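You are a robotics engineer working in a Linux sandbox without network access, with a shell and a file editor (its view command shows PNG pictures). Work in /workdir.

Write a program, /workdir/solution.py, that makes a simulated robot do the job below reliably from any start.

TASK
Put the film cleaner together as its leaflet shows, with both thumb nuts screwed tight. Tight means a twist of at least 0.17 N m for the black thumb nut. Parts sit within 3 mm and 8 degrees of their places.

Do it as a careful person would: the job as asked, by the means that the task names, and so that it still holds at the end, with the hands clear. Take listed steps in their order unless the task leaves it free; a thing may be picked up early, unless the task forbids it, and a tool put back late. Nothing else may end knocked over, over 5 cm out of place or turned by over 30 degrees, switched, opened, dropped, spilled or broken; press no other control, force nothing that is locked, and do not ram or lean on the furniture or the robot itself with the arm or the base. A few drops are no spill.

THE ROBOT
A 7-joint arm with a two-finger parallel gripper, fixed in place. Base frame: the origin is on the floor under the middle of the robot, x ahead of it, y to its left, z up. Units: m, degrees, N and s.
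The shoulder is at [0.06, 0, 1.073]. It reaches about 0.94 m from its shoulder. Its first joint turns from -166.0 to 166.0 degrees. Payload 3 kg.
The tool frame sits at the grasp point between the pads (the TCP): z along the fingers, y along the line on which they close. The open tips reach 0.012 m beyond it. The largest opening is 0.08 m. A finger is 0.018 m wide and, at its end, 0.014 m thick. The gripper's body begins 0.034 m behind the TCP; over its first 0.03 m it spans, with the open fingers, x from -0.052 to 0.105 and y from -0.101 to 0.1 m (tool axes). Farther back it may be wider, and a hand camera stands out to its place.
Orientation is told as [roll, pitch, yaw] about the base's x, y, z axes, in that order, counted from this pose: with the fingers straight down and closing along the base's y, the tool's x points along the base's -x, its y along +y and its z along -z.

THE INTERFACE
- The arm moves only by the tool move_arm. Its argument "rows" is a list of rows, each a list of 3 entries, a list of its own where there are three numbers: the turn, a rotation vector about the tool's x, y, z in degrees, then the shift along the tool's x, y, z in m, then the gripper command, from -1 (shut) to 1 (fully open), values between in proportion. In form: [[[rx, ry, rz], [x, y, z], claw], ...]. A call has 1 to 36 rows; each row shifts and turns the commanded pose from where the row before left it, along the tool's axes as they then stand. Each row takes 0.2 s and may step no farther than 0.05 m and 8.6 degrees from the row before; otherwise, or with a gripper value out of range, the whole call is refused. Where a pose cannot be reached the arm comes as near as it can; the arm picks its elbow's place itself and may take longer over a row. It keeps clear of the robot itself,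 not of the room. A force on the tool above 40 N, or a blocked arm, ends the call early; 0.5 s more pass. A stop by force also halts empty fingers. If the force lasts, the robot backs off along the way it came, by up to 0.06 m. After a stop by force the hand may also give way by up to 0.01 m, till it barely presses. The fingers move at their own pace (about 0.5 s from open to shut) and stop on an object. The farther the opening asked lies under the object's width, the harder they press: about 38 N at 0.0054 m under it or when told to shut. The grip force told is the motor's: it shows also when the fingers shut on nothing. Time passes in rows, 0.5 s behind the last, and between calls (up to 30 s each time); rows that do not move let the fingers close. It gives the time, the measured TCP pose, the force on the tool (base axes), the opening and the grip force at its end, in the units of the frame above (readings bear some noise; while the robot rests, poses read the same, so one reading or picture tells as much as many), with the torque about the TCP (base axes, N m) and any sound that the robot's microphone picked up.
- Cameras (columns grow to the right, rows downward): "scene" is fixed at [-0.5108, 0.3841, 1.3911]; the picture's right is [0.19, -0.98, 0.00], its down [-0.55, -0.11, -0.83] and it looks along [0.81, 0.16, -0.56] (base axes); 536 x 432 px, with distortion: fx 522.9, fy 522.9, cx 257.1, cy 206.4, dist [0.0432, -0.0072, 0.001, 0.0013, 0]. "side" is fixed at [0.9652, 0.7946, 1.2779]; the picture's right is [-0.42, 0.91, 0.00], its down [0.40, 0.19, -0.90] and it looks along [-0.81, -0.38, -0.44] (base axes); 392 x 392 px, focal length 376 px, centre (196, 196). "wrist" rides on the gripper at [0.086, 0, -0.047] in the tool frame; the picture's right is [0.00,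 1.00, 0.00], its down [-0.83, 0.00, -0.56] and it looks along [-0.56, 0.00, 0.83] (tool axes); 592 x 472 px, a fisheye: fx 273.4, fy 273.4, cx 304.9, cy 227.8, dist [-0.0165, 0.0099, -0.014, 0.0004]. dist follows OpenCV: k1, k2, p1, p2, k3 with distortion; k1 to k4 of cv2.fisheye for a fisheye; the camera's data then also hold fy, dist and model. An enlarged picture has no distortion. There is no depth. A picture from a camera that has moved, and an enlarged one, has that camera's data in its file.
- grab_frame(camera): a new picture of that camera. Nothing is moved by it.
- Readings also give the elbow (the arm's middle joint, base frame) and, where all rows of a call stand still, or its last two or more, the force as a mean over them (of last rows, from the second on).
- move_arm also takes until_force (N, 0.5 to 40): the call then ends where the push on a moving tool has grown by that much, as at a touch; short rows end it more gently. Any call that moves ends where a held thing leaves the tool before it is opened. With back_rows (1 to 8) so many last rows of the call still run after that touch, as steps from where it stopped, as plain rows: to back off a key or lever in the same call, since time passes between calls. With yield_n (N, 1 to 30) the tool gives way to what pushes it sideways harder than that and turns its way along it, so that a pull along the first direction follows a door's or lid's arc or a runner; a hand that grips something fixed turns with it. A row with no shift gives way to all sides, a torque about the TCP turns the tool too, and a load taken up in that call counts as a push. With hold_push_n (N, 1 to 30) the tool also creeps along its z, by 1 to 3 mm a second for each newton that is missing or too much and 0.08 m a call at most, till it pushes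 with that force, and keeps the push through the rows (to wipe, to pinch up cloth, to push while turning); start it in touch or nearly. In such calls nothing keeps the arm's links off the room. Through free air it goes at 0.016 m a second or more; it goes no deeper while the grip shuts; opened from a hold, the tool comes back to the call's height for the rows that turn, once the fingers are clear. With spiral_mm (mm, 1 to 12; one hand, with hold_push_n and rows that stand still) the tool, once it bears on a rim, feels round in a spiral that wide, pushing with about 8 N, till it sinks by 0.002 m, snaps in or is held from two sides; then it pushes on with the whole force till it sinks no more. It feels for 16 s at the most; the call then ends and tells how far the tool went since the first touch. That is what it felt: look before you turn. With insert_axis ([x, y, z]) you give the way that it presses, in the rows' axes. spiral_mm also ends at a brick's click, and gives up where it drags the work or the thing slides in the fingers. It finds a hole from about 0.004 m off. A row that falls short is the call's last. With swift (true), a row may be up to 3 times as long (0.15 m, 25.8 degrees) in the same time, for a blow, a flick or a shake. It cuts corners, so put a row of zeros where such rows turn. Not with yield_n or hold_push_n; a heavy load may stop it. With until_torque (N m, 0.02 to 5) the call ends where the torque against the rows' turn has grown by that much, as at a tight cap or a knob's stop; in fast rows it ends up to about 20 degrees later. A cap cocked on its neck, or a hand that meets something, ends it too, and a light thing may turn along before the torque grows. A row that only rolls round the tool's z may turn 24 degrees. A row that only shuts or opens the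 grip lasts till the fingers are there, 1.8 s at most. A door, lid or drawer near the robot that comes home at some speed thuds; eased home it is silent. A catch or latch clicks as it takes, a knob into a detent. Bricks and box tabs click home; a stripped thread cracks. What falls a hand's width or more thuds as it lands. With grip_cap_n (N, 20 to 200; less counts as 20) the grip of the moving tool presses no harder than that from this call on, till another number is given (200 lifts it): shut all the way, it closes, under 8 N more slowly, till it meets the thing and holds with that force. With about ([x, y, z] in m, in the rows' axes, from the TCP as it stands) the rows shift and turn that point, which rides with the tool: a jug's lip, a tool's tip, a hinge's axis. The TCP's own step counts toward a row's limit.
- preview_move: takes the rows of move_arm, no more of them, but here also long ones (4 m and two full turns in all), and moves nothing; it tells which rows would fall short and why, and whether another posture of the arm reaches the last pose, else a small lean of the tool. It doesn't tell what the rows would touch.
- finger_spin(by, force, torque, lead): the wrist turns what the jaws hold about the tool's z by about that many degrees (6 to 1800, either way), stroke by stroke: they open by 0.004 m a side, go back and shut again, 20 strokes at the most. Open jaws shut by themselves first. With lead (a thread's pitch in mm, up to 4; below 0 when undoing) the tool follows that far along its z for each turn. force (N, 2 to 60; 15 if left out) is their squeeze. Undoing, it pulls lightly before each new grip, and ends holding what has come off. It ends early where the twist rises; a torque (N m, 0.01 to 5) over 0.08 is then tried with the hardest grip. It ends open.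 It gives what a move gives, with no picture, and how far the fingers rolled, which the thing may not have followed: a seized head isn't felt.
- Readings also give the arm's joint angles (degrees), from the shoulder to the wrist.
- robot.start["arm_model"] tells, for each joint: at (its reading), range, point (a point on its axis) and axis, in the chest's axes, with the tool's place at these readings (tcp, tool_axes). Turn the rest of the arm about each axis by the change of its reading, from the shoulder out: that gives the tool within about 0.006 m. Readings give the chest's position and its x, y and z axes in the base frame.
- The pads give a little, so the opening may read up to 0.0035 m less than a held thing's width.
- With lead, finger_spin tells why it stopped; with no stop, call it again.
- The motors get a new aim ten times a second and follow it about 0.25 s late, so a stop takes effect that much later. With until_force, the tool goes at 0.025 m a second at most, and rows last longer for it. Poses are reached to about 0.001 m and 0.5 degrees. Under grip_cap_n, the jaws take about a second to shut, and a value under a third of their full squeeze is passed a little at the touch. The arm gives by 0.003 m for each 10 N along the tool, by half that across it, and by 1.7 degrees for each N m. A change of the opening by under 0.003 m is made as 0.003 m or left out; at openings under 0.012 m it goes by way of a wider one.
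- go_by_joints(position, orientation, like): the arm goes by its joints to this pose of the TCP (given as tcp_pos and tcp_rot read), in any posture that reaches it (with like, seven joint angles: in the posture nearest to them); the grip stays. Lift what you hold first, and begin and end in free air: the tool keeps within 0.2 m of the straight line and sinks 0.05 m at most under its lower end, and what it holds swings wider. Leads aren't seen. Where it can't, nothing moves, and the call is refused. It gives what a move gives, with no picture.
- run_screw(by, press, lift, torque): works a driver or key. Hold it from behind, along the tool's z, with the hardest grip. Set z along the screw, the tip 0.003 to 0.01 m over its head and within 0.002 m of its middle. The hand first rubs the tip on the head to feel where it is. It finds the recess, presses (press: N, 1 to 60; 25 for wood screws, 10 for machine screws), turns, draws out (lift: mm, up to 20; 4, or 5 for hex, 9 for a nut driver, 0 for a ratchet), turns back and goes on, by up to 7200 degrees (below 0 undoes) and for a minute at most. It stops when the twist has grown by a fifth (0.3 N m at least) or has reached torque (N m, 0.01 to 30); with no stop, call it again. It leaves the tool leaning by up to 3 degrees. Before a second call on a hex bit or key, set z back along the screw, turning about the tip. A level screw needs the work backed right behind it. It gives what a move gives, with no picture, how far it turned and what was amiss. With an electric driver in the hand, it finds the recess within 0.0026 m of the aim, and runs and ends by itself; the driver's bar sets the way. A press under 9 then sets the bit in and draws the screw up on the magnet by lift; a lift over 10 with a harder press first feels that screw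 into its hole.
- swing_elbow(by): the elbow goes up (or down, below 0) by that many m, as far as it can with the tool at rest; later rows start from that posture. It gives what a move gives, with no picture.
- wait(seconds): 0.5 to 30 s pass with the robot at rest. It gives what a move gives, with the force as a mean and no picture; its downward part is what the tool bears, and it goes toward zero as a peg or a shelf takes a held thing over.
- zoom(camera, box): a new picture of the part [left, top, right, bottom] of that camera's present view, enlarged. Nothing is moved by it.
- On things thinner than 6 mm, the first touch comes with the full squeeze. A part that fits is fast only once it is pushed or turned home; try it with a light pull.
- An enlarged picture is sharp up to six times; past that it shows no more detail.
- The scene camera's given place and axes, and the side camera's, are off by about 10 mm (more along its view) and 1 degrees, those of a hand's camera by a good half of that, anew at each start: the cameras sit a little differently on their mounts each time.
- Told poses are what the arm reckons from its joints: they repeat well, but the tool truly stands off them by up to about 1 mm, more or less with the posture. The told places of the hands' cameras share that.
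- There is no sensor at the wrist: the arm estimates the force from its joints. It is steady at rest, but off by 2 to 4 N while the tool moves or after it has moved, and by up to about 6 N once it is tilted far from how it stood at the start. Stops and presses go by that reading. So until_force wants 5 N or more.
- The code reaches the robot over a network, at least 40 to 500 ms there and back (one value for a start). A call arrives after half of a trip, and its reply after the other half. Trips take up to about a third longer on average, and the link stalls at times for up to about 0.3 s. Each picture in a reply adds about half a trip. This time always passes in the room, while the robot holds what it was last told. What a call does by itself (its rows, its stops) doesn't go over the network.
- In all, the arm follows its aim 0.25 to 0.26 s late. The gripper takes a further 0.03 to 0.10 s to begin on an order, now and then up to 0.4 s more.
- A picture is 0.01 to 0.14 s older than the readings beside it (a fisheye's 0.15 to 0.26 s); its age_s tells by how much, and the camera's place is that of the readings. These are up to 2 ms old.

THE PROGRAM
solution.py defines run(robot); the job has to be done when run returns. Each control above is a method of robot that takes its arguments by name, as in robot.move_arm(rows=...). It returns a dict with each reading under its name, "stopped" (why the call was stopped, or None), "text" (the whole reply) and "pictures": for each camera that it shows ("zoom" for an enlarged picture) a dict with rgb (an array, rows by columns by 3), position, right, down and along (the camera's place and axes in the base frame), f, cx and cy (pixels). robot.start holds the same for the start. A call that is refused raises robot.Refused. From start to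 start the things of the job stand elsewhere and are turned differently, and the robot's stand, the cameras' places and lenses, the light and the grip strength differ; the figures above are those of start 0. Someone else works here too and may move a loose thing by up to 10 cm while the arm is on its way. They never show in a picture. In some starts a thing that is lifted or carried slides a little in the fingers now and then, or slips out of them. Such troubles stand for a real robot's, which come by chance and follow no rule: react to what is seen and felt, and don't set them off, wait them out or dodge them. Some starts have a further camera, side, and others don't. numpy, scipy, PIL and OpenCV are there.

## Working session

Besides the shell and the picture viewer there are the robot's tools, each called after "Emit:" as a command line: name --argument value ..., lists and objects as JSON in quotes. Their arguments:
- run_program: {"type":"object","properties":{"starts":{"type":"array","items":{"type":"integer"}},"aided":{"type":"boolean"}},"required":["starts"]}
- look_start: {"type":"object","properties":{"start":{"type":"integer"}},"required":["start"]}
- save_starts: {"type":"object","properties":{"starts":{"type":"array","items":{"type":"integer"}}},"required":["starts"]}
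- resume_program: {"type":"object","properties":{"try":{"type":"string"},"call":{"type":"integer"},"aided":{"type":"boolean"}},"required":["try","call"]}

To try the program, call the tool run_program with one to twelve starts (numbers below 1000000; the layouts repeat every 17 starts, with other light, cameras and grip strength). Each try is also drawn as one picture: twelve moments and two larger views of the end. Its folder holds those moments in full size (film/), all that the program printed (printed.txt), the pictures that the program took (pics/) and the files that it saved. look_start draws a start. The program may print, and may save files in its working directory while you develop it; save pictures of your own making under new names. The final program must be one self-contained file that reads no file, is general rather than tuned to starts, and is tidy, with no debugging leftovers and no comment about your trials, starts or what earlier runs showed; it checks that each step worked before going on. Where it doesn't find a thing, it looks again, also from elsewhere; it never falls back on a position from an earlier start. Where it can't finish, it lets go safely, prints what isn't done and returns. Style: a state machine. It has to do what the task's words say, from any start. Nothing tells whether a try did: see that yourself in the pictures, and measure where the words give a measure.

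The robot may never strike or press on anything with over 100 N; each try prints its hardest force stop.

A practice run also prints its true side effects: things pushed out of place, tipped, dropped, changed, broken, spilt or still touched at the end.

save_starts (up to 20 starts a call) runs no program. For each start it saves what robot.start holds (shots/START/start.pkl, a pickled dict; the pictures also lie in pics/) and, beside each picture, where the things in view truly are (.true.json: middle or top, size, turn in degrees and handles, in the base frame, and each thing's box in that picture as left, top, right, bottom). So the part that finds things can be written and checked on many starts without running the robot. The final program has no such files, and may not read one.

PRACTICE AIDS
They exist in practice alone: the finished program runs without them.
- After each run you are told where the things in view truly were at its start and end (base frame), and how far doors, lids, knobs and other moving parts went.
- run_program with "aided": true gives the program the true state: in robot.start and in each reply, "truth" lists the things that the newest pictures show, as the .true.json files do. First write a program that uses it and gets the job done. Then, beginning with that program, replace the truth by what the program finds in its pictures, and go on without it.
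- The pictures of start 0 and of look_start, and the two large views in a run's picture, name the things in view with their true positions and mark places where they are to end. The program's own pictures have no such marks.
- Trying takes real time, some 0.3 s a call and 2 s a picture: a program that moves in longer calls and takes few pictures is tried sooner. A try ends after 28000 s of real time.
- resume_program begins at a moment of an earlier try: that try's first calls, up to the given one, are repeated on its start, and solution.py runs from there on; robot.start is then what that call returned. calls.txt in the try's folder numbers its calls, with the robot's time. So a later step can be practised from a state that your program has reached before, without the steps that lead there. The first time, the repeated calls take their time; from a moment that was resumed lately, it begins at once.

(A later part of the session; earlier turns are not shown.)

```bash
cd /workdir && cat src/a_geom.py src/b_models.py
```

```text
"""Assembles the film cleaner: four rolls, two pressure blocks, the bridge and two thumb nuts.

Everything is found with the cameras. Shapes are matched to picture edges, grasps are planned
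against a model of the hand and the bench, and a state machine checks every step.
Lengths are in metres, angles in degrees, poses are 4 x 4 matrices.
"""
import functools
import itertools
from collections import namedtuple

import cv2
import numpy as np
from scipy.spatial import ConvexHull
from scipy.spatial.transform import Rotation

X, Y, Z = np.eye(3)
FINGERS_DOWN = np.diag([-1.0, 1.0, -1.0, 1.0])


# ---------------------------------------------------------------- poses

def shift(x=0.0, y=0.0, z=0.0):
    pose = np.eye(4)
    pose[:3, 3] = x, y, z
    return pose


def turn(axis, degrees):
    pose = np.eye(4)
    pose[:3, :3] = cv2.Rodrigues(np.radians(degrees) * np.asarray(axis, float))[0]
    return pose


def twist(six):
    """The pose of a shift and a rotation vector (radians)."""
    pose = shift(*six[:3])
    pose[:3, :3] = cv2.Rodrigues(np.asarray(six[3:], float))[0]
    return pose


def inverse(pose):
    back = np.eye(4)
    back[:3, :3] = pose[:3, :3].T
    back[:3, 3] = -pose[:3, :3].T @ pose[:3, 3]
    return back


def apply(pose, points):
    return np.asarray(points, float) @ pose[:3, :3].T + pose[:3, 3]


def unit(vectors):
    vectors = np.asarray(vectors, float)
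    return vectors / (np.linalg.norm(vectors, axis=-1, keepdims=True) + 1e-12)


def rotation_between(a, b):
    """The rotation vector (degrees, in a's axes) that turns pose a into pose b."""
    return np.degrees(Rotation.from_matrix(a[:3, :3].T @ b[:3, :3]).as_rotvec())


def angle_between(a, b):
    return float(np.degrees(np.arccos(np.clip((np.sum(a[:3, :3] * b[:3, :3]) - 1) / 2, -1, 1))))


def distance(a, b):
    return float(np.linalg.norm(a[:3, 3] - b[:3, 3]))


def slant(direction):
    """How far a direction is from straight up."""
    return float(np.degrees(np.arccos(np.clip(direction[2], -1, 1))))


def heading(vector):
    return float(np.degrees(np.arctan2(vector[1], vector[0])))


def wrapped(degrees, period=360.0):
    return (degrees + period / 2) % period - period / 2


def upright(position, yaw):
    return shift(*position) @ turn(Z, yaw)


def downward(position, yaw):
    return upright(position, yaw) @ FINGERS_DOWN


# ---------------------------------------------------------------- shapes

class Solid:
    """A convex body with its face planes and its edges. A hollow one marks a hole's mouth."""

    def __init__(self, corners, drawn=True, hollow=False):
        self.corners = np.asarray(corners, float)
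        self.drawn, self.hollow = drawn, hollow
        hull = ConvexHull(self.corners)
        _, first, face = np.unique(hull.equations.round(5) + 0.0, axis=0,
                                   return_index=True, return_inverse=True)
        self.planes = hull.equations[first]
        self.triangles = self.corners[hull.simplices]
        self.edges = []
        for i, neighbours in enumerate(hull.neighbors):
            for k, j in enumerate(neighbours):
                a, b = self.planes[face[i]], self.planes[face[j]]
                if i < j and a[:3] @ b[:3] < 0.9999:
                    self.edges.append((*np.delete(self.triangles[i], k, axis=0), a, b))


def corners(xs, ys, zs):
    return list(itertools.product(xs, ys, zs))


def both(half):
    return -half, half


def box(xs, ys, zs, drawn=True):
    return Solid(corners(xs, ys, zs), drawn)


def ring(radius, height, sides, centre=(0.0, 0.0)):
    angles = np.arange(sides) * 2 * np.pi / sides
    return np.c_[centre[0] + radius * np.cos(angles), centre[1] + radius * np.sin(angles),
                 np.full(sides, height)]


def post(profile, centre=(0.0, 0.0), sides=24, hollow=False):
    """A round body about z from (radius, height) pairs."""
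    return Solid(np.vstack([ring(r, z, sides, centre) for r, z in profile]), hollow=hollow)


def mouth(radius, height, centre=(0.0, 0.0)):
    return post([(radius, height - 1e-4), (radius, height + 1e-4)], centre, 16, hollow=True)


def rod(radius, xs, sides=32):
    """A cylinder along x."""
    return Solid(np.vstack([ring(radius, x, sides) for x in xs])[:, [2, 0, 1]])


class Shape:
    """Several solids, with points along their edges and all over their skin."""

    def __init__(self, solids, spacing=0.002):
        self.solids, self.spacing = solids, spacing
        self.corners = np.vstack([s.corners for s in solids])
        self.low, self.high = self.corners.min(axis=0), self.corners.max(axis=0)
        self.planes = np.vstack([s.planes for s in solids])
        self.first_plane = np.cumsum([0] + [len(s.planes) for s in solids[:-1]])
        rows = []
        for solid in solids:
            for a, b, left, right in solid.edges if solid.drawn else []:
                count = max(1, round(np.linalg.norm(b - a) / spacing))
                rows += [np.r_[a + (b - a) * (k + 0.5) / count, unit(b - a), left, right,
                               -1 if solid.hollow else 1] for k in range(count)]
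        rows = np.reshape(rows, (-1, 15))
        self.points, self.tangents, self.left, self.right, self.sense = np.split(
            rows, [3, 6, 10, 14], axis=1)
        self.sharp = np.sum(self.left[:, :3] * self.right[:, :3], axis=1) < 0.84

    def skin(self):
        points = []
        for a, b, c in np.vstack([s.triangles for s in self.solids]):
            n = int(np.linalg.norm([b - a, c - a, c - b], axis=1).max() / self.spacing) + 1
            i, j = np.triu_indices(n + 1)
            points.append(a + np.outer(i / n, b - a) + np.outer(1 - j / n, c - a))
        points = np.vstack(points)
        return points[np.unique(np.round(points / (2 * self.spacing)), axis=0, return_index=True)[1]]

    def hides(self, eye, points, swell=-0.0002):
        """Which points the shape hides from the eye (all in the shape's frame)."""
        at_eye = self.planes[:, :3] @ eye + self.planes[:, 3] - swell
        slope = (points - eye) @ self.planes[:, :3].T
        slope[np.abs(slope) < 1e-12] = 1e-12
        crossing = -at_eye / slope
        enter = np.maximum.reduceat(np.where(slope < 0, crossing, 0.0), self.first_plane, axis=1)
        leave = np.minimum.reduceat(np.where(slope > 0, crossing, 1.0), self.first_plane, axis=1)
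        return np.any(np.maximum(enter, 0.0) < np.minimum(leave, 1.0), axis=1)

    def depth(self, points):
        """How far the points lie outside the shape (a lower bound; below zero inside)."""
        heights = points @ self.planes[:, :3].T + self.planes[:, 3]
        return np.maximum.reduceat(heights, self.first_plane, axis=1).min(axis=1)

    def outline(self, eye):
        """Edge points seen from the eye, their tangents, and the outward normal on the rim."""
        left = self.left[:, :3] @ eye + self.left[:, 3] > 0
        right = self.right[:, :3] @ eye + self.right[:, 3] > 0
        rim = left ^ right
        seen = np.flatnonzero(rim | (self.sharp & left))
        seen = seen[~self.hides(eye, self.points[seen])]
        outward = unit(self.left[seen, :3] + self.right[seen, :3]) * (rim[:, None] * self.sense)[seen]
        return self.points[seen], self.tangents[seen], outward



# ---------------------------------------------------------------- the kit, the bench and the hand

STUD_X, STUD_TOP, PILLAR_TOP = 0.088, 0.148, 0.130
UPRIGHT_X, UPRIGHT_TOP, SLOT_FLOOR, BASE_TOP = 0.062, 0.1155, 0.027, 0.010
PAD_MIDDLE = 0.0027


def frame_shape():
    """The frame, from the bench top under its middle; x runs from upright to upright."""
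    solids = [box(both(0.104), both(0.0376), (0.0, BASE_TOP))]
    for end in (-1, 1):
        xs = (end * 0.057, end * 0.067)
        for side in (-1, 1):
            stem = corners(xs, (side * 0.00435, side * 0.024), (BASE_TOP, 0.1125))
            tip = corners((end * 0.059, end * 0.065), (side * 0.00635, side * 0.024), [UPRIGHT_TOP])
            solids.append(Solid(stem + tip))
        centre = (end * STUD_X, 0.0)
        solids += [box(xs, both(0.005), (BASE_TOP, SLOT_FLOOR), drawn=False),
                   post([(0.007, BASE_TOP), (0.007, PILLAR_TOP)], centre),
                   post([(0.003, PILLAR_TOP), (0.003, STUD_TOP - 0.002), (0.002, STUD_TOP)], centre, 16)]
    return Shape(solids)


def roll_shape(radius):
    return Shape([rod(radius, both(0.050)), rod(0.0062, both(0.056), 16), rod(0.004, both(0.072), 16)])


@functools.cache
def hand_shape(gap, margin=0.0):
    """The gripper with its camera, in the tool frame; all but the fingers swell by the margin."""
    camera = [(0.072, -0.058), (0.090, -0.045), (0.108, -0.064), (0.089, -0.080)]
    boom = [(0.025, -0.099), (0.025, -0.087), (0.082, -0.074), (0.078, -0.062)]
    bodies = [corners(both(0.019), both(0.096), [-0.034]) + corners(both(0.021), both(0.101), [-0.044])
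              + corners(both(0.024), (-0.098, 0.103), [-0.104]) + corners(both(0.008), [0.103], [-0.126])
              + corners(both(0.032), both(0.025), (-0.088, -0.100)),
              [*ring(0.046, -0.104, 12), *ring(0.046, -0.190, 12)] + corners(both(0.040), [-0.089], (-0.108, -0.150)),
              corners((-0.052, -0.025), both(0.018), (-0.043, -0.080)),
              [(x, y, z) for x, z in camera for y in both(0.013)],
              [(x, y, z) for x, z in boom for y in both(0.006)]]
    swell = np.array(corners(*[both(margin)] * 3))
    solids = [Solid((np.array(body)[:, None] + swell).reshape(-1, 3), drawn=False) for body in bodies]
    for side in (-1, 1):
        def across(*ys):
            return [side * (gap / 2 + y) for y in ys]
        pad = (corners(both(0.009), across(0.0, 0.0145), (-0.0065, 0.009))
               + corners(both(0.0065), across(0.0, 0.0145), [0.0115]))
        shank = (corners(both(0.009), across(0.008, 0.016), [-0.0065])
                 + corners(both(0.0105), across(0.010, 0.027), (-0.024, -0.036)))
        solids += [Solid(pad, drawn=False), Solid(shank, drawn=False)]
    return Shape(solids)


FRAME = frame_shape()

# What is screwed to the bench beside the frame, in the frame's axes: tray, plate, racks.
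FITTINGS = Shape([box((0.143, 0.277), (-0.077, 0.108), (0.0, 0.004)),
                  box((0.143, 0.152), (-0.077, 0.108), (0.0, 0.024)),
                  box((0.268, 0.277), (-0.077, 0.108), (0.0, 0.024)),
                  box((0.310, 0.350), (0.010, 0.100), (0.0, 0.004)),
                  box((-0.257, -0.190), (-0.007, 0.168), (0.0, 0.050)),
                  box((-0.252, -0.221), (-0.165, -0.025), (0.0, 0.026))], 0.003)
BENCH_X, BENCH_Y = (-0.30, 0.42), (-0.215, 0.42)

# The leaflet on its stand, from the middle of its lower edge.
LEAFLET = Shape([Solid(corners(both(0.210), (0.0, 0.193), [0.0])
                       + corners(both(0.210), [0.190], [0.265]))], 0.005)

# A way to pinch a part: the axis along which the jaws close, and the pads' middle on the part.
Pinch = namedtuple("Pinch", "axis width spot cost")
# A way for a part to lie on the bench, how many turnings it is from the right way up, and how
# far off it may be set down (degrees).
Rest = namedtuple("Rest", "pose turnings slack")
Kind = namedtuple("Kind", "name colour count shape pinches rests symmetries")


def roll_kind(colour, radius):
    places = [(along, 2 * radius) for along in (0.0, 0.012, 0.021, 0.032, 0.043)] + [(0.066, 0.008)]
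    pinches = [Pinch(turn(X, lean)[:3, 1], width, along * X + turn(X, lean)[:3, 2] * high,
                     0.02 * abs(lean) + 700 * along ** 2 + 200 * high)
               for lean in (0, -5, 5, -10, 10, -14, 14) for reach, width in places
               for along in {reach, -reach} for high in (0.0, 0.003, 0.0055)]
    symmetries = [turn(Z, yaw) @ turn(X, lean) for yaw in (0, 180) for lean in range(-60, 61, 5)]
    return Kind(f"{colour} roll", colour, 2, roll_shape(radius), pinches,
                [Rest(shift(z=radius), 0, 0)], symmetries)


def small_pinches(shape, yaws, flats, heights):
    """Pinches all round a small part; square ones on its flats are much preferred."""
    pinches = []
    for yaw, lean in itertools.product(yaws, (0, -7, 7, -14, 14)):
        forward, axis, _ = (turn(Z, yaw) @ turn(X, lean))[:3, :3].T
        askew = 1.0 * (yaw % flats != 0) + 0.12 * abs(lean)
        spots = itertools.product([0.0], heights[:2]) if askew else \
            itertools.product((0.0, -0.005, 0.005, -0.009, 0.009), heights)
        pinches += [Pinch(axis, np.ptp(shape.corners @ axis), aside * forward + high * Z,
                          askew + 150 * abs(aside) + 100 * abs(high - heights[0])) for aside, high in spots]
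    return pinches


def block_kind():
    shape = Shape([box(both(0.0085), both(0.011), (0.0, 0.012)),
                   box((0.0055, 0.0085), both(0.011), (-0.006, 0.0)),
                   box((-0.0085, -0.0055), both(0.011), (-0.006, 0.0)),
                   box(both(0.004), both(0.004), (-0.012, 0.0))])
    pinches = small_pinches(shape, range(0, 180, 15), 90, (0.010, 0.013, 0.006, 0.0))
    rests = [Rest(shift(z=0.012), 0, 0), Rest(shift(z=0.012) @ turn(X, 180), 2, 15)]
    for sign in (-1, 1):
        rests += [Rest(shift(z=0.0085) @ turn(Y, sign * 90), 1, 15),
                  Rest(shift(z=0.011) @ turn(X, sign * 90), 1, 15),
                  Rest(shift(z=0.0115) @ turn(X, sign * 38), 1, None)]
    return Kind("pressure block", "red", 2, shape, pinches, rests, [turn(Z, 0), turn(Z, 180)])


def bridge_kind():
    shape = Shape([box(both(0.099), both(0.013), both(0.004))]
                  + [mouth(0.0035, z, (x, 0.0)) for x in both(STUD_X) for z in both(0.004)])
    pinches = [Pinch(Y, 0.026, np.array([along, 0.0, high]), 400 * along ** 2 + 200 * (high - 0.006))
               for reach in (0.015, 0.03, 0.05, 0.07, 0.091) for along in both(reach)
               for high in (0.006, 0.008)]
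    return Kind("bridge", "yellow", 1, shape, pinches, [Rest(shift(z=0.004), 0, 0)],
                [turn(Z, 0), turn(Z, 180)])


def nut_kind():
    shape = Shape([post([(0.012, -0.0025), (0.012, 0.0075)], sides=12),
                   post([(0.007, -0.0075), (0.007, -0.0025)], sides=12)])
    pinches = small_pinches(shape, range(15, 180, 30), 15, (0.006, 0.009, 0.002, -0.003))
    rests = [Rest(shift(z=0.0075), 0, 20), Rest(shift(z=0.0075) @ turn(X, 180), 2, None)]
    rests += [Rest(shift(z=0.0116) @ turn(X, 90) @ turn(Z, yaw), 1, 8) for yaw in range(15, 360, 30)]
    return Kind("thumb nut", "black", 2, shape, pinches, rests,
                [turn(Z, yaw) for yaw in range(0, 360, 30)])


WHITE_ROLL, BLUE_ROLL = roll_kind("white", 0.013), roll_kind("blue", 0.011)
BLOCK, BRIDGE, NUT = block_kind(), bridge_kind(), nut_kind()
ROLLS = (WHITE_ROLL, BLUE_ROLL)
KINDS = (*ROLLS, BRIDGE, BLOCK, NUT)

Part = namedtuple("Part", "kind pose")

# The leaflet's steps: each part with its place on the frame.
STEPS = [Part(WHITE_ROLL, shift(z=0.031)), Part(BLUE_ROLL, shift(z=0.055)),
         Part(BLUE_ROLL, shift(z=0.077)), Part(WHITE_ROLL, shift(z=0.101)),
         Part(BLOCK, shift(-UPRIGHT_X, 0.0, 0.117)), Part(BLOCK, shift(UPRIGHT_X, 0.0, 0.117)),
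         Part(BRIDGE, shift(z=PILLAR_TOP + 0.004)),
         Part(NUT, shift(-STUD_X, 0.0, 0.1455)), Part(NUT, shift(STUD_X, 0.0, 0.1455))]
```

```bash
cd /workdir && cat src/c_view.py src/d_fit.py src/e_arm.py
```

```text
# ---------------------------------------------------------------- pictures

class View:
    """One picture. Its camera sits at carrier @ mount; a hand camera's mount is calibrated."""

    def __init__(self, picture, mount=None, told_mount=None, gap=0.0, white=None):
        self.f, self.centre = picture["f"], np.array([picture["cx"], picture["cy"]]) - 0.5
        self.lens, self.dist = picture.get("model"), picture.get("dist")
        told = np.eye(4)
        told[:3] = np.c_[picture["right"], picture["down"], picture["along"], picture["position"]]
        told[:3, :3] = Rotation.from_matrix(told[:3, :3]).as_matrix()
        self.on_hand = mount is not None
        self.mount = mount if self.on_hand else np.eye(4)
        self.carrier = told @ inverse(told_mount) if self.on_hand else told
        self.gap = gap
        self.rgb = cv2.GaussianBlur(picture["rgb"].astype(np.float32), (0, 0), 0.8)
        self.size = np.array(self.rgb.shape[1::-1])
        self.log = np.log(self.rgb + 8)
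        tint = self.log - self.log.mean(axis=2, keepdims=True)
        grey = (np.abs(tint).max(axis=2) < 0.2) & (self.rgb.min(axis=2) > 30)
        self.white = np.median(tint[grey], axis=0) if white is None else white
        self.log -= self.white

    @property
    def pose(self):
        return self.carrier @ self.mount

    @property
    def eye(self):
        return self.pose[:3, 3]

    def pixels(self, local):
        """Where points given in the camera's axes appear."""
        x, y, z = np.moveaxis(local, -1, 0)
        if self.lens == "fisheye":
            radius = np.hypot(x, y) + 1e-12
            angle = np.arctan2(radius, z)
            scale = angle * np.polyval([*self.dist[::-1], 1], angle ** 2) / radius
            scale = np.where(angle < 1.1, scale, 1e3)
            return np.stack([x * scale, y * scale], -1) * self.f + self.centre
        x, y = x / np.maximum(z, 1e-6), y / np.maximum(z, 1e-6)
        if self.lens is not None:
            k1, k2, p1, p2, k3 = self.dist
            r2 = np.minimum(x * x + y * y, 1.0)
            scale = np.polyval([k3, k2, k1, 1], r2)
            x, y = (x * scale + 2 * p1 * x * y + p2 * (r2 + 2 * x * x),
                    y * scale + 2 * p2 * x * y + p1 * (r2 + 2 * y * y))
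        return np.clip(np.stack([x, y], -1) * self.f + self.centre, -1e4, 1e4)

    def project(self, points):
        return self.pixels(apply(inverse(self.pose), points))

    def covers(self, pixels, margin=2):
        return np.all((pixels > margin) & (pixels < self.size - 1 - margin), axis=-1)

    def sample(self, image, pixels):
        """Values of an image at a table of pixels."""
        return cv2.remap(image, pixels.astype(np.float32), None, cv2.INTER_LINEAR,
                         borderMode=cv2.BORDER_REPLICATE)


# ---------------------------------------------------------------- matching shapes to edges

class Trace:
    """The edge points of a shape as they should appear in one view."""

    def __init__(self, view, shape, in_camera, hidden=None):
        self.view = view
        points, tangents, outward = shape.outline(inverse(in_camera)[:3, 3])
        local = apply(in_camera, points)
        keep = view.covers(view.pixels(local), 4) & (local[:, 2] > 0.01)
        if hidden is not None and keep.any():
            keep[keep] = ~hidden(view, apply(view.pose, local[keep]))
        self.share = keep.mean() if len(keep) else 0.0
        self.points, local = points[keep], local[keep]
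        self.pixels = view.pixels(local)
        along = view.pixels(apply(in_camera, self.points + 1e-3 * tangents[keep])) - self.pixels
        out = view.pixels(apply(in_camera, self.points + 1e-3 * outward[keep])) - self.pixels
        self.along = unit(along)
        self.normals = self.along[:, ::-1] * [1, -1]
        self.normals *= np.where(np.sum(out * self.normals, axis=1) < 0, -1, 1)[:, None]
        self.rim = outward[keep].any(axis=1)
        self.scale = view.f / np.linalg.norm(local, axis=1)
        self.length = np.minimum(np.linalg.norm(along, axis=1) * 1e3 / self.scale, 1.0)

    def profile(self, image, offsets):
        """The image across each edge point, at these offsets in pixels."""
        across = self.pixels[:, None] + offsets[..., None] * self.normals[:, None]
        return sum(self.view.sample(image, across + k * self.along[:, None]) for k in (-1, 0, 1)) / 3

    def search(self, reach, colour=None):
        """The offset to the likeliest edge within reach, and how clear that edge is (0 to 1)."""
        span = np.maximum(reach * self.scale, 2.0)
        steps = np.linspace(-1.4, 1.4, 29)
        offsets = span[:, None] * steps
        half = np.maximum(0.1 * span, 0.7)[:, None]
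        step = self.profile(self.view.rgb, offsets + half) - self.profile(self.view.rgb, offsets - half)
        level = self.profile(self.view.rgb, offsets).mean(axis=(1, 2))[:, None] + 30
        strength = np.linalg.norm(step, axis=2) / level
        if colour is not None:
            member = self.view.member(colour)
            inside = self.profile(member, offsets - half - 1)
            drop = inside - self.profile(member, offsets + half + 1)
            strength *= np.where(self.rim[:, None], np.clip(2 * drop, 0.05, 1), 0.5 * inside)
        middle = strength[:, 1:-1]
        peak = (middle >= strength[:, :-2]) & (middle >= strength[:, 2:])
        best = np.argmax(np.sqrt(middle) * peak * np.exp(-steps[1:-1] ** 2), axis=1) + 1
        rows = np.arange(len(best))
        before, top, after = (strength[rows, best + k] for k in (-1, 0, 1))
        fine = np.clip(0.5 * (before - after) / np.minimum(before - 2 * top + after, -1e-9), -1, 1)
        clear = np.clip((top - 0.02) / 0.08, 0, 1) * peak[rows, best - 1]
        return span * (steps[best] + 0.1 * fine), clear, span


def fit(sightings, spread, reaches, hidden=None, colour=None):
    """Finds the small changes that bring shapes onto the edges in their pictures.

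    A sighting is (view, shape, place), where place(changes) is the shape's pose in the camera.
    The spread tells how large each change may be expected to be. Also returns the share of the
    visible outline that lies on an edge.
    """
    spread = np.asarray(spread, float)
    changes, support = np.zeros(len(spread)), 0.0
    for reach in reaches:
        terms, matched, total = [], 0.0, 1e-9
        for view, shape, place in sightings:
            trace = Trace(view, shape, place(changes), hidden)
            if len(trace.points) < 5:
                continue
            offset, clear, span = trace.search(reach, colour)
            slopes = [np.sum((view.pixels(apply(place(changes + 1e-5 * e), trace.points))
                              - trace.pixels) * trace.normals, axis=1) / 1e-5
                      for e in np.eye(len(spread))]
            terms.append(np.c_[offset / span, clear * trace.length,
                               np.transpose(slopes) / span[:, None]])
            counted = trace.length * (trace.rim if colour else 1.0)
            matched += np.sum(counted * clear * (np.abs(offset) < 0.75 * span))
            total += counted.sum()
        if not terms:
            return changes, 0.0
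        terms = np.vstack(terms)
        offset, clear, slopes = terms[:, 0], terms[:, 1], terms[:, 2:]
        step = np.zeros(len(spread))
        for width in (1.0, 0.6, 0.4, 0.3):
            weight = clear / (1 + ((offset - slopes @ step) / width) ** 2) ** 2
            step = np.linalg.solve(slopes.T * weight @ slopes + np.diag(spread ** -2.0),
                                   slopes.T @ (weight * offset) - changes / spread ** 2)
        changes, support = changes + step, matched / total
    return changes, support


# ---------------------------------------------------------------- the arm

ARM_LENGTH, WRIST_BACK, WRIST_ASIDE = 0.719, 0.207, 0.088


class Setback(Exception):
    """A step did not work; the state machine decides what to do about it."""


class Arm:
    """Moves in base-frame poses, and keeps track of what was commanded."""

    def __init__(self, robot):
        self.robot = robot
        self.reading = robot.start
        self.aim = self.pose
        self.claw = 1.0
        model = robot.start["arm_model"]
        chest = shift(*robot.start["chest position"])
        chest[:3, :3] = np.transpose(robot.start["chest axes"])
        self.joint_points = apply(chest, model["point"])
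        self.joint_axes = unit(np.array(model["axis"]) @ chest[:3, :3].T)
        self.rest_angles = np.array(model["at"])
        self.limits = np.array(model["range"])
        self.rest_pose = self.pose
        self.shoulder = self.joint_points[0]

    @property
    def pose(self):
        pose = shift(*self.reading["tcp_pos"])
        pose[:3, :3] = Rotation.from_euler("xyz", self.reading["tcp_rot"], degrees=True).as_matrix()
        return pose @ FINGERS_DOWN

    @property
    def gap(self):
        return self.reading["finger_gap"]

    @property
    def force(self):
        return np.array(self.reading["wrist_force"])

    def forward(self, angles):
        """The tool's pose at these joint angles, its Jacobian, and where the joints are."""
        chain, points, axes = np.eye(4), [], []
        for point, axis, angle in zip(self.joint_points, self.joint_axes, angles - self.rest_angles):
            points.append(apply(chain, point))
            axes.append(chain[:3, :3] @ axis)
            link = turn(axis, angle)
            link[:3, 3] = point - link[:3, :3] @ point
            chain = chain @ link
        tool = chain @ self.rest_pose
        return tool, np.c_[np.cross(axes, tool[:3, 3] - points), axes].T, points

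    def split(self, pose):
        """A pose's lean (a rotation vector) and its yaw, unwrapped as the last joint has it."""
        axis = np.cross(-Z, pose[:3, 2])
        lean = unit(axis) * np.arccos(np.clip(-pose[2, 2], -1, 1))
        yaw = heading(-(twist([0, 0, 0, *-lean]) @ pose)[:3, 0])
        middle = heading(pose[:3, 3] - self.shoulder) - self.limits[6].mean()
        return lean, middle + wrapped(yaw - middle)

    def off_centre(self, pose):
        """How far the last joint is from the middle of its range at a pose."""
        return heading(pose[:3, 3] - self.shoulder) - self.limits[6].mean() - self.split(pose)[1]

    def beyond(self, pose):
        """A quick test for poses that are too far off for the outstretched arm."""
        x, y, z = apply(inverse(pose), self.shoulder)
        return np.hypot(z + WRIST_BACK, np.hypot(x, y) - WRIST_ASIDE) > ARM_LENGTH

    def forearm(self, pose):
        """Where the wrist and the elbow are at a pose, or None if it is not well within reach."""
        bearing = heading(pose[:3, 3] - self.shoulder)
        angles = np.array([bearing, 30.0, 0.0, 115.0, 0.0, 35.0, bearing - self.split(pose)[1]])
        ease = np.array([1.0, 1.0, 0.3, 1.0, 0.3, 1.0, 1.0])
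        for _ in range(20):
            tool, jacobian, joints = self.forward(angles)
            error = np.r_[pose[:3, 3] - tool[:3, 3],
                          tool[:3, :3] @ np.radians(rotation_between(tool, pose))]
            if np.abs(error).max() < 1e-3:
                room = np.minimum(angles - self.limits[:, 0], self.limits[:, 1] - angles)
                stretched = angles[3] - self.limits[3, 0] < 25
                return None if stretched or np.any(room < [5, 5, 5, 3, 15, 8, 14]) else (joints[5], joints[3])
            step = ease * jacobian.T.dot(np.linalg.solve(jacobian * ease @ jacobian.T + 2e-5 * np.eye(6), error))
            angles = angles + np.degrees(step) / max(1.0, np.abs(step).max() / 0.5)
        return None

    def between(self, start, end, stride=0.04):
        """Poses from start to end, no more than one row apart."""
        (lean0, yaw0), (lean1, yaw1) = self.split(start), self.split(end)
        angle = np.hypot(np.degrees(np.linalg.norm(lean1 - lean0)), yaw1 - yaw0)
        if angle_between(start, end) < 3.0:
            yaw1, angle = yaw0 + wrapped(yaw1 - yaw0), 0.0
        count = int(max(distance(start, end) / stride, angle / 7.0)) + 1
        return [twist([*(start[:3, 3] * (1 - s) + end[:3, 3] * s), *(lean0 * (1 - s) + lean1 * s)])
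                @ downward(np.zeros(3), yaw0 * (1 - s) + yaw1 * s)
                for s in np.arange(1, count + 1) / count]

    def send(self, rows, **options):
        self.reading = self.robot.move_arm(rows=rows, **options)
        return self.reading["stopped"]

    def still(self, count=1):
        return [[[0.0, 0.0, 0.0], [0.0, 0.0, 0.0], self.claw]] * count

    def follow(self, goals, stride=0.04, rest=1, **options):
        """Goes through the goals in straight lines. Returns why it stopped early, if it did."""
        poses = [self.aim]
        for goal in goals:
            poses += self.between(poses[-1], goal, stride)
        rows = [[rotation_between(a, b).tolist(), (inverse(a) @ b)[:3, 3].tolist(), self.claw]
                for a, b in zip(poses, poses[1:])] + self.still(rest)
        for first in range(0, len(rows), 36):
            stopped = self.send(rows[first:first + 36], **options)
            self.aim = poses[min(first + 36, len(poses) - 1)]
            if stopped or distance(self.aim, self.pose) > 0.008 or angle_between(self.aim, self.pose) > 4:
                self.aim = self.pose
                return stopped or "fell short"
        return None

    def go(self, *goals, stride=0.04, **options):
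        stopped = self.follow(goals, stride, **options)
        if stopped:
            raise Setback(f"the arm stopped: {stopped}")

    def open_to(self, gap):
        self.claw = float(np.clip(gap / 0.04 - 1, -1, 1))
        self.send(self.still())

    def shut(self, force):
        self.claw = -1.0
        self.send(self.still(), grip_cap_n=force)
        self.send(self.still())
```

```bash
cd /workdir && cat src/f_plan.py dev/x.py dev/data.py
```

```text
# ---------------------------------------------------------------- planning

# The hold is the tool's pose in the part's frame; the gap is the opening to come and go with.
Grasp = namedtuple("Grasp", "cost hold width gap")
# A placing is the tool's pose where the way down begins and where the part is let go.
Placing = namedtuple("Placing", "cost above down")

STEEPEST = 60
APPROACH = 0.045
RELEASE_PLAY = 0.008


def is_roll(kind):
    return kind.name.endswith("roll")


def raised(pose, height):
    return shift(z=height) @ pose


def backed(tool, length):
    return tool @ shift(z=-length)


def rest_of(part):
    """The way of lying that is nearest to the part's, and the angle between the two."""
    angles = [slant([0, 0, rest.pose[2, :3] @ part.pose[2, :3]]) for rest in part.kind.rests]
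    return part.kind.rests[int(np.argmin(angles))], min(angles)


class Space:
    """The things on the bench, and the ways for the hand among them."""

    def __init__(self, arm, frame, things):
        self.arm, self.frame, self.top = arm, frame, frame[2, 3]
        self.points = np.vstack([apply(pose, shape.skin) for shape, pose in things])

    def room(self, shape, pose, most=0.012):
        """The distance between a shape and the nearest thing, up to a limit."""
        local = apply(inverse(pose), self.points)
        for axis in range(3):
            local = local[(local[:, axis] > shape.low[axis] - most)
                          & (local[:, axis] < shape.high[axis] + most)]
        return float(shape.depth(local).min(initial=most)) if len(local) else most

    def height(self, shape, pose):
        return float(apply(pose, shape.corners)[:, 2].min() - self.top)

    def hand_room(self, tool, gap, most=0.012):
        hand = hand_shape(round(gap, 3), 0.002)
        return -1.0 if self.height(hand, tool) < 0.001 else self.room(hand, tool, most)

    def within_reach(self, tool):
        """Whether the arm gets there with its wrist and forearm clear of everything."""
        joints = self.arm.forearm(tool) if slant(-tool[:3, 2]) <= STEEPEST else None
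        if joints is None:
            return False
        wrist, elbow = joints
        along = np.clip((self.points - wrist) @ unit(elbow - wrist), 0, None)
        apart = np.linalg.norm(self.points - wrist - np.outer(along, unit(elbow - wrist)), axis=1)
        return apart.min() > 0.095 and wrist[2] - self.top > 0.075

    def holds_down(self, part):
        """Whether something lies over the part."""
        return any(self.room(part.kind.shape, raised(part.pose, up)) < -0.0025
                   for up in (0.004, 0.009, 0.016, 0.026, 0.04))

    def grasps(self, part):
        """The grasps that the hand can get to, roughly the best first."""
        drafts = []
        for pinch, sign in itertools.product(part.kind.pinches, (1, -1)):
            base = shift(*pinch.spot)
            forward = unit(pinch.axis[2] * pinch.axis - Z)
            base[:3, :3] = np.c_[np.cross(sign * pinch.axis, forward), sign * pinch.axis, forward]
            for pitch, swing in PITCHES:
                hold = base @ swing
                tilt = slant(-part.pose[:3, :3] @ hold[:3, 2])
                if tilt <= STEEPEST:
                    drafts.append((pinch.cost + 0.02 * tilt + 0.3 * (pitch != 0), hold, pinch.width))
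        for cost, hold, width in sorted(drafts, key=lambda draft: draft[0]):
            grasp = self.grasp(part, hold, width, cost)
            if grasp is not None:
                yield grasp

    def grasp(self, part, hold, width, cost=0.0, need=0.0012):
        tool = part.pose @ hold
        if self.arm.beyond(tool) or self.hand_room(tool, width) < need:
            return None
        best = None
        for play, penalty in ((0.014, 0.0), (0.009, 0.3), (0.005, 0.9)):
            room = 1.0
            for back in (0.0, 0.012, 0.025, APPROACH, 0.07, 0.10):
                room = min(room, self.hand_room(backed(tool, back), width + play))
                if room < need:
                    break
            else:
                total = cost + penalty + 200 * max(0.0, 0.006 - room)
                if best is None or total < best.cost:
                    best = Grasp(total, hold, width, width + play)
                if room >= 0.006:
                    break
        if best is None or not self.within_reach(tool):
            return None
        lifts = (self.hand_room(raised(tool, up), width) for up in np.arange(0.01, 0.16, 0.012))
        return best if all(room > need for room in lifts) else None

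    def seating(self, step, hold, width):
        """The best way to bring a held part down to its place on the frame."""
        kind, seat = step.kind, self.frame @ step.pose
        entry = (UPRIGHT_TOP + 0.014 - step.pose[2, 3]) if is_roll(kind) else 0.018
        if kind is NUT and slant(-hold[:3, 2]) > 3.5 or kind is BLOCK and abs(hold[1, 1]) < 0.99:
            return None
        best = None
        for symmetry in kind.symmetries:
            tool = seat @ symmetry @ hold
            if slant(-tool[:3, 2]) > (40 if is_roll(kind) else STEEPEST):
                continue
            drop, least = entry + 0.03, 1.0
            while drop > 0:
                room = self.hand_room(raised(tool, drop), width + RELEASE_PLAY, 0.02)
                lower = max(0.0, drop - max(room, 0.003))
                if self.hand_room(raised(tool, lower), width + RELEASE_PLAY) < (0.0025 if is_roll(kind) else 0.0005):
                    break
                drop, least = lower, min(least, room)
            if drop > (entry - 0.022 if is_roll(kind) else 0.0):
                continue
            down = raised(tool, drop)
            twist_left = abs(self.arm.off_centre(tool)) / 180
            cost = 50 * drop + 0.012 * slant(-tool[:3, 2]) + 100 * max(0.0, 0.005 - least) + 0.2 * twist_left
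            if best is not None and cost >= best.cost:
                continue
            leaving = (self.hand_room(backed(down, back), width + RELEASE_PLAY)
                       for back in np.arange(0.01, 0.11, 0.01))
            if all(room > 0.001 for room in leaving) and self.within_reach(down):
                best = Placing(cost, raised(tool, entry), down)
        return best

    def free_spots(self, kind):
        """Bare places on the bench, the handiest first."""
        spots = [(x, y) for x in np.arange(-0.15, 0.37, 0.03) for y in (-0.13, -0.10, 0.11, 0.14)]
        spots.sort(key=lambda spot: np.hypot(spot[0] + 0.12, spot[1] + 0.13))
        size = np.abs(kind.shape.corners[:, :2]).max(axis=0) + 0.02
        patch = Shape([box(both(size[0]), both(size[1]), (0.0, 0.2), drawn=False)])
        for spot in spots:
            for yaw in (90, 270, 0, 180, 45, 135, 225, 315):
                place = self.frame @ upright([*spot, 0.0], yaw)
                if apply(inverse(self.frame) @ place, patch.corners)[:, 1].min() > BENCH_Y[0] - 0.01 \
                        and self.room(patch, place) > 0:
                    yield place

    def setting_down(self, kind, hold, width, turnings, spots):
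        """A way to lay a held part on the bench, at most so many turnings from right way up."""
        options = []
        for rest in kind.rests:
            if rest.slack is None or rest.turnings > turnings:
                continue
            swings = [turn(X, lean) for lean in range(-30, 31, 15)] if is_roll(kind) else \
                [turn(hold[:3, 1], angle) for angle in np.unique(np.linspace(-1, 1, 5) * rest.slack)]
            for swing in swings:
                lying = rest.pose @ swing
                lying = raised(lying, -apply(lying, kind.shape.corners)[:, 2].min())
                tilt = slant(-(lying @ hold)[:3, 2])
                off = 0.0 if is_roll(kind) else angle_between(swing, np.eye(4))
                if tilt <= STEEPEST and apply(lying @ hold, hand_shape(width, 0.002).corners)[:, 2].min() > 0.001:
                    options.append((2 * rest.turnings + 0.01 * tilt + 0.05 * off, lying @ hold))
        for cost, lying in sorted(options, key=lambda option: option[0])[:3]:
            for spot in spots:
                tool = spot @ lying
                path = [raised(tool, up) for up in (0.0, 0.02, 0.05, 0.09)] + [backed(tool, 0.05)]
                if all(self.hand_room(pose, width + 0.012) > 0.006 for pose in path) \
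                        and self.within_reach(tool):
                    return Placing(cost, raised(tool, 0.03), tool)
        return None

    def route(self, start, end, gap, load=None):
        """Waypoints that rise from start, cross over everything, and sink to end."""
        for level in self.top + np.array([0.07, 0.11, 0.15, 0.19, 0.22, 0.25, 0.29]):
            first, last = (raised(pose, max(0.0, level - pose[2, 3])) for pose in (start, end))
            for pose in self.arm.between(first, last, 0.015):
                hand = hand_shape(round(gap, 3), 0.002)
                bodies = [(hand, pose)] + ([(load.kind.shape, pose @ load.pose)] if load else [])
                slack = min(0.012, 0.3 * min(distance(pose, start), distance(pose, end)))
                if any(self.room(*body) < slack or self.height(*body) < 3 * slack for body in bodies):
                    break
            else:
                break
        return [first, last, end]


PITCHES = [(pitch, turn(Y, pitch) @ shift(z=-PAD_MIDDLE)) for pitch in range(-174, 181, 6)]
import pickle,glob
for _f in sorted(glob.glob('/workdir/src/[a-f]*.py')): exec(compile(open(_f).read(),_f,'exec'))
np.set_printoptions(precision=4,suppress=True,linewidth=170)
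TM,CAL,SEG=pickle.load(open('/workdir/dev/cal3.pkl','rb'))
class Ex:
    def __init__(s,robot): s.r=robot; s.a=Arm(robot); s.D={}
    def pic(s,tag,cam='wrist',box=None):
        r=s.r.grab_frame(camera=cam) if box is None else s.r.zoom(camera=cam,box=[int(b) for b in box])
        s.D[tag]=dict(pic=list(r['pictures'].values())[0],gap=s.a.gap,pose=s.a.pose,truth=r.get('truth'))
        cv2.imwrite(tag+'.png',s.D[tag]['pic']['rgb'][...,::-1]); return r
    def scene(s,tag,p,half,cam='scene'):
        v=View(s.r.start['pictures'][cam]); u=v.project(np.array(p)); h=half*v.f/np.linalg.norm(p-v.eye)
        u=np.clip(u,h+1,v.size-h-1)
        return s.pic(tag,cam,[u[0]-h,u[1]-h,u[0]+h,u[1]+h])
    def truth(s,name=None):
        t=s.r.grab_frame(camera='scene')['truth']
        return [x for x in t if name is None or name in x['name']]
    def go(s,*T,**k):
        st=s.a.follow(T,**k)
        if st: print('STOP',st,s.a.reading['text'][:300])
        return st
    def say(s,tag,F=np.eye(4)):
        r=s.a.reading; print(tag,(inverse(F)@s.a.pose)[:3,3]*1000,r['wrist_force'],r['torque'],r['finger_gap'],r['grip_force'],r['stopped'],r.get('sound'))
    def save(s): pickle.dump(s.D,open('data.pkl','wb'))
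import pickle,glob,sys,time
for _f in sorted(glob.glob('/workdir/src/*.py')): exec(compile(open(_f).read(),_f,'exec'))
np.set_printoptions(precision=4,suppress=True,linewidth=170)
def load(i):
    f=glob.glob(f'/workdir/runs/00[78]_start{i}/data.pkl')
    return pickle.load(open(f[0],'rb')) if f else None
def campose(p):
    T=np.eye(4); T[:3]=np.c_[p['right'],p['down'],p['along'],p['position']]; T[:3,:3]=Rotation.from_matrix(T[:3,:3]).as_matrix(); return T
def toolpose(r):
    T=shift(*r['tcp_pos']); T[:3,:3]=Rotation.from_euler('xyz',r['tcp_rot'],degrees=True).as_matrix(); return T@FINGERS_DOWN
def draw(v,items,sc=1,hidden=None):
    im=cv2.resize(np.clip(v.rgb,0,255).astype(np.uint8)[...,::-1],None,fx=sc,fy=sc,interpolation=cv2.INTER_CUBIC).copy()
    for shape,pose in items:
        t=Trace(v,shape,inverse(v.pose)@pose,hidden)
        for p,r in zip(t.pixels,t.rim):
            q=np.round((p+.5)*sc-.5).astype(int); cv2.rectangle(im,tuple(map(int,q)),tuple(map(int,q+(sc>1))),(0,255,0) if r else (255,0,255),-1)
    return im
def mont(ims,n,f='/workdir/pics/a.png',sc=1):
    h=max(i.shape[0] for i in ims); w=max(i.shape[1] for i in ims); W=np.zeros((h*((len(ims)+n-1)//n),w*n,3),np.uint8)
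    for j,i in enumerate(ims): W[j//n*h:j//n*h+i.shape[0],j%n*w:j%n*w+i.shape[1]]=i
    cv2.imwrite(f,W if sc==1 else cv2.resize(W,None,fx=sc,fy=sc,interpolation=cv2.INTER_AREA))
```

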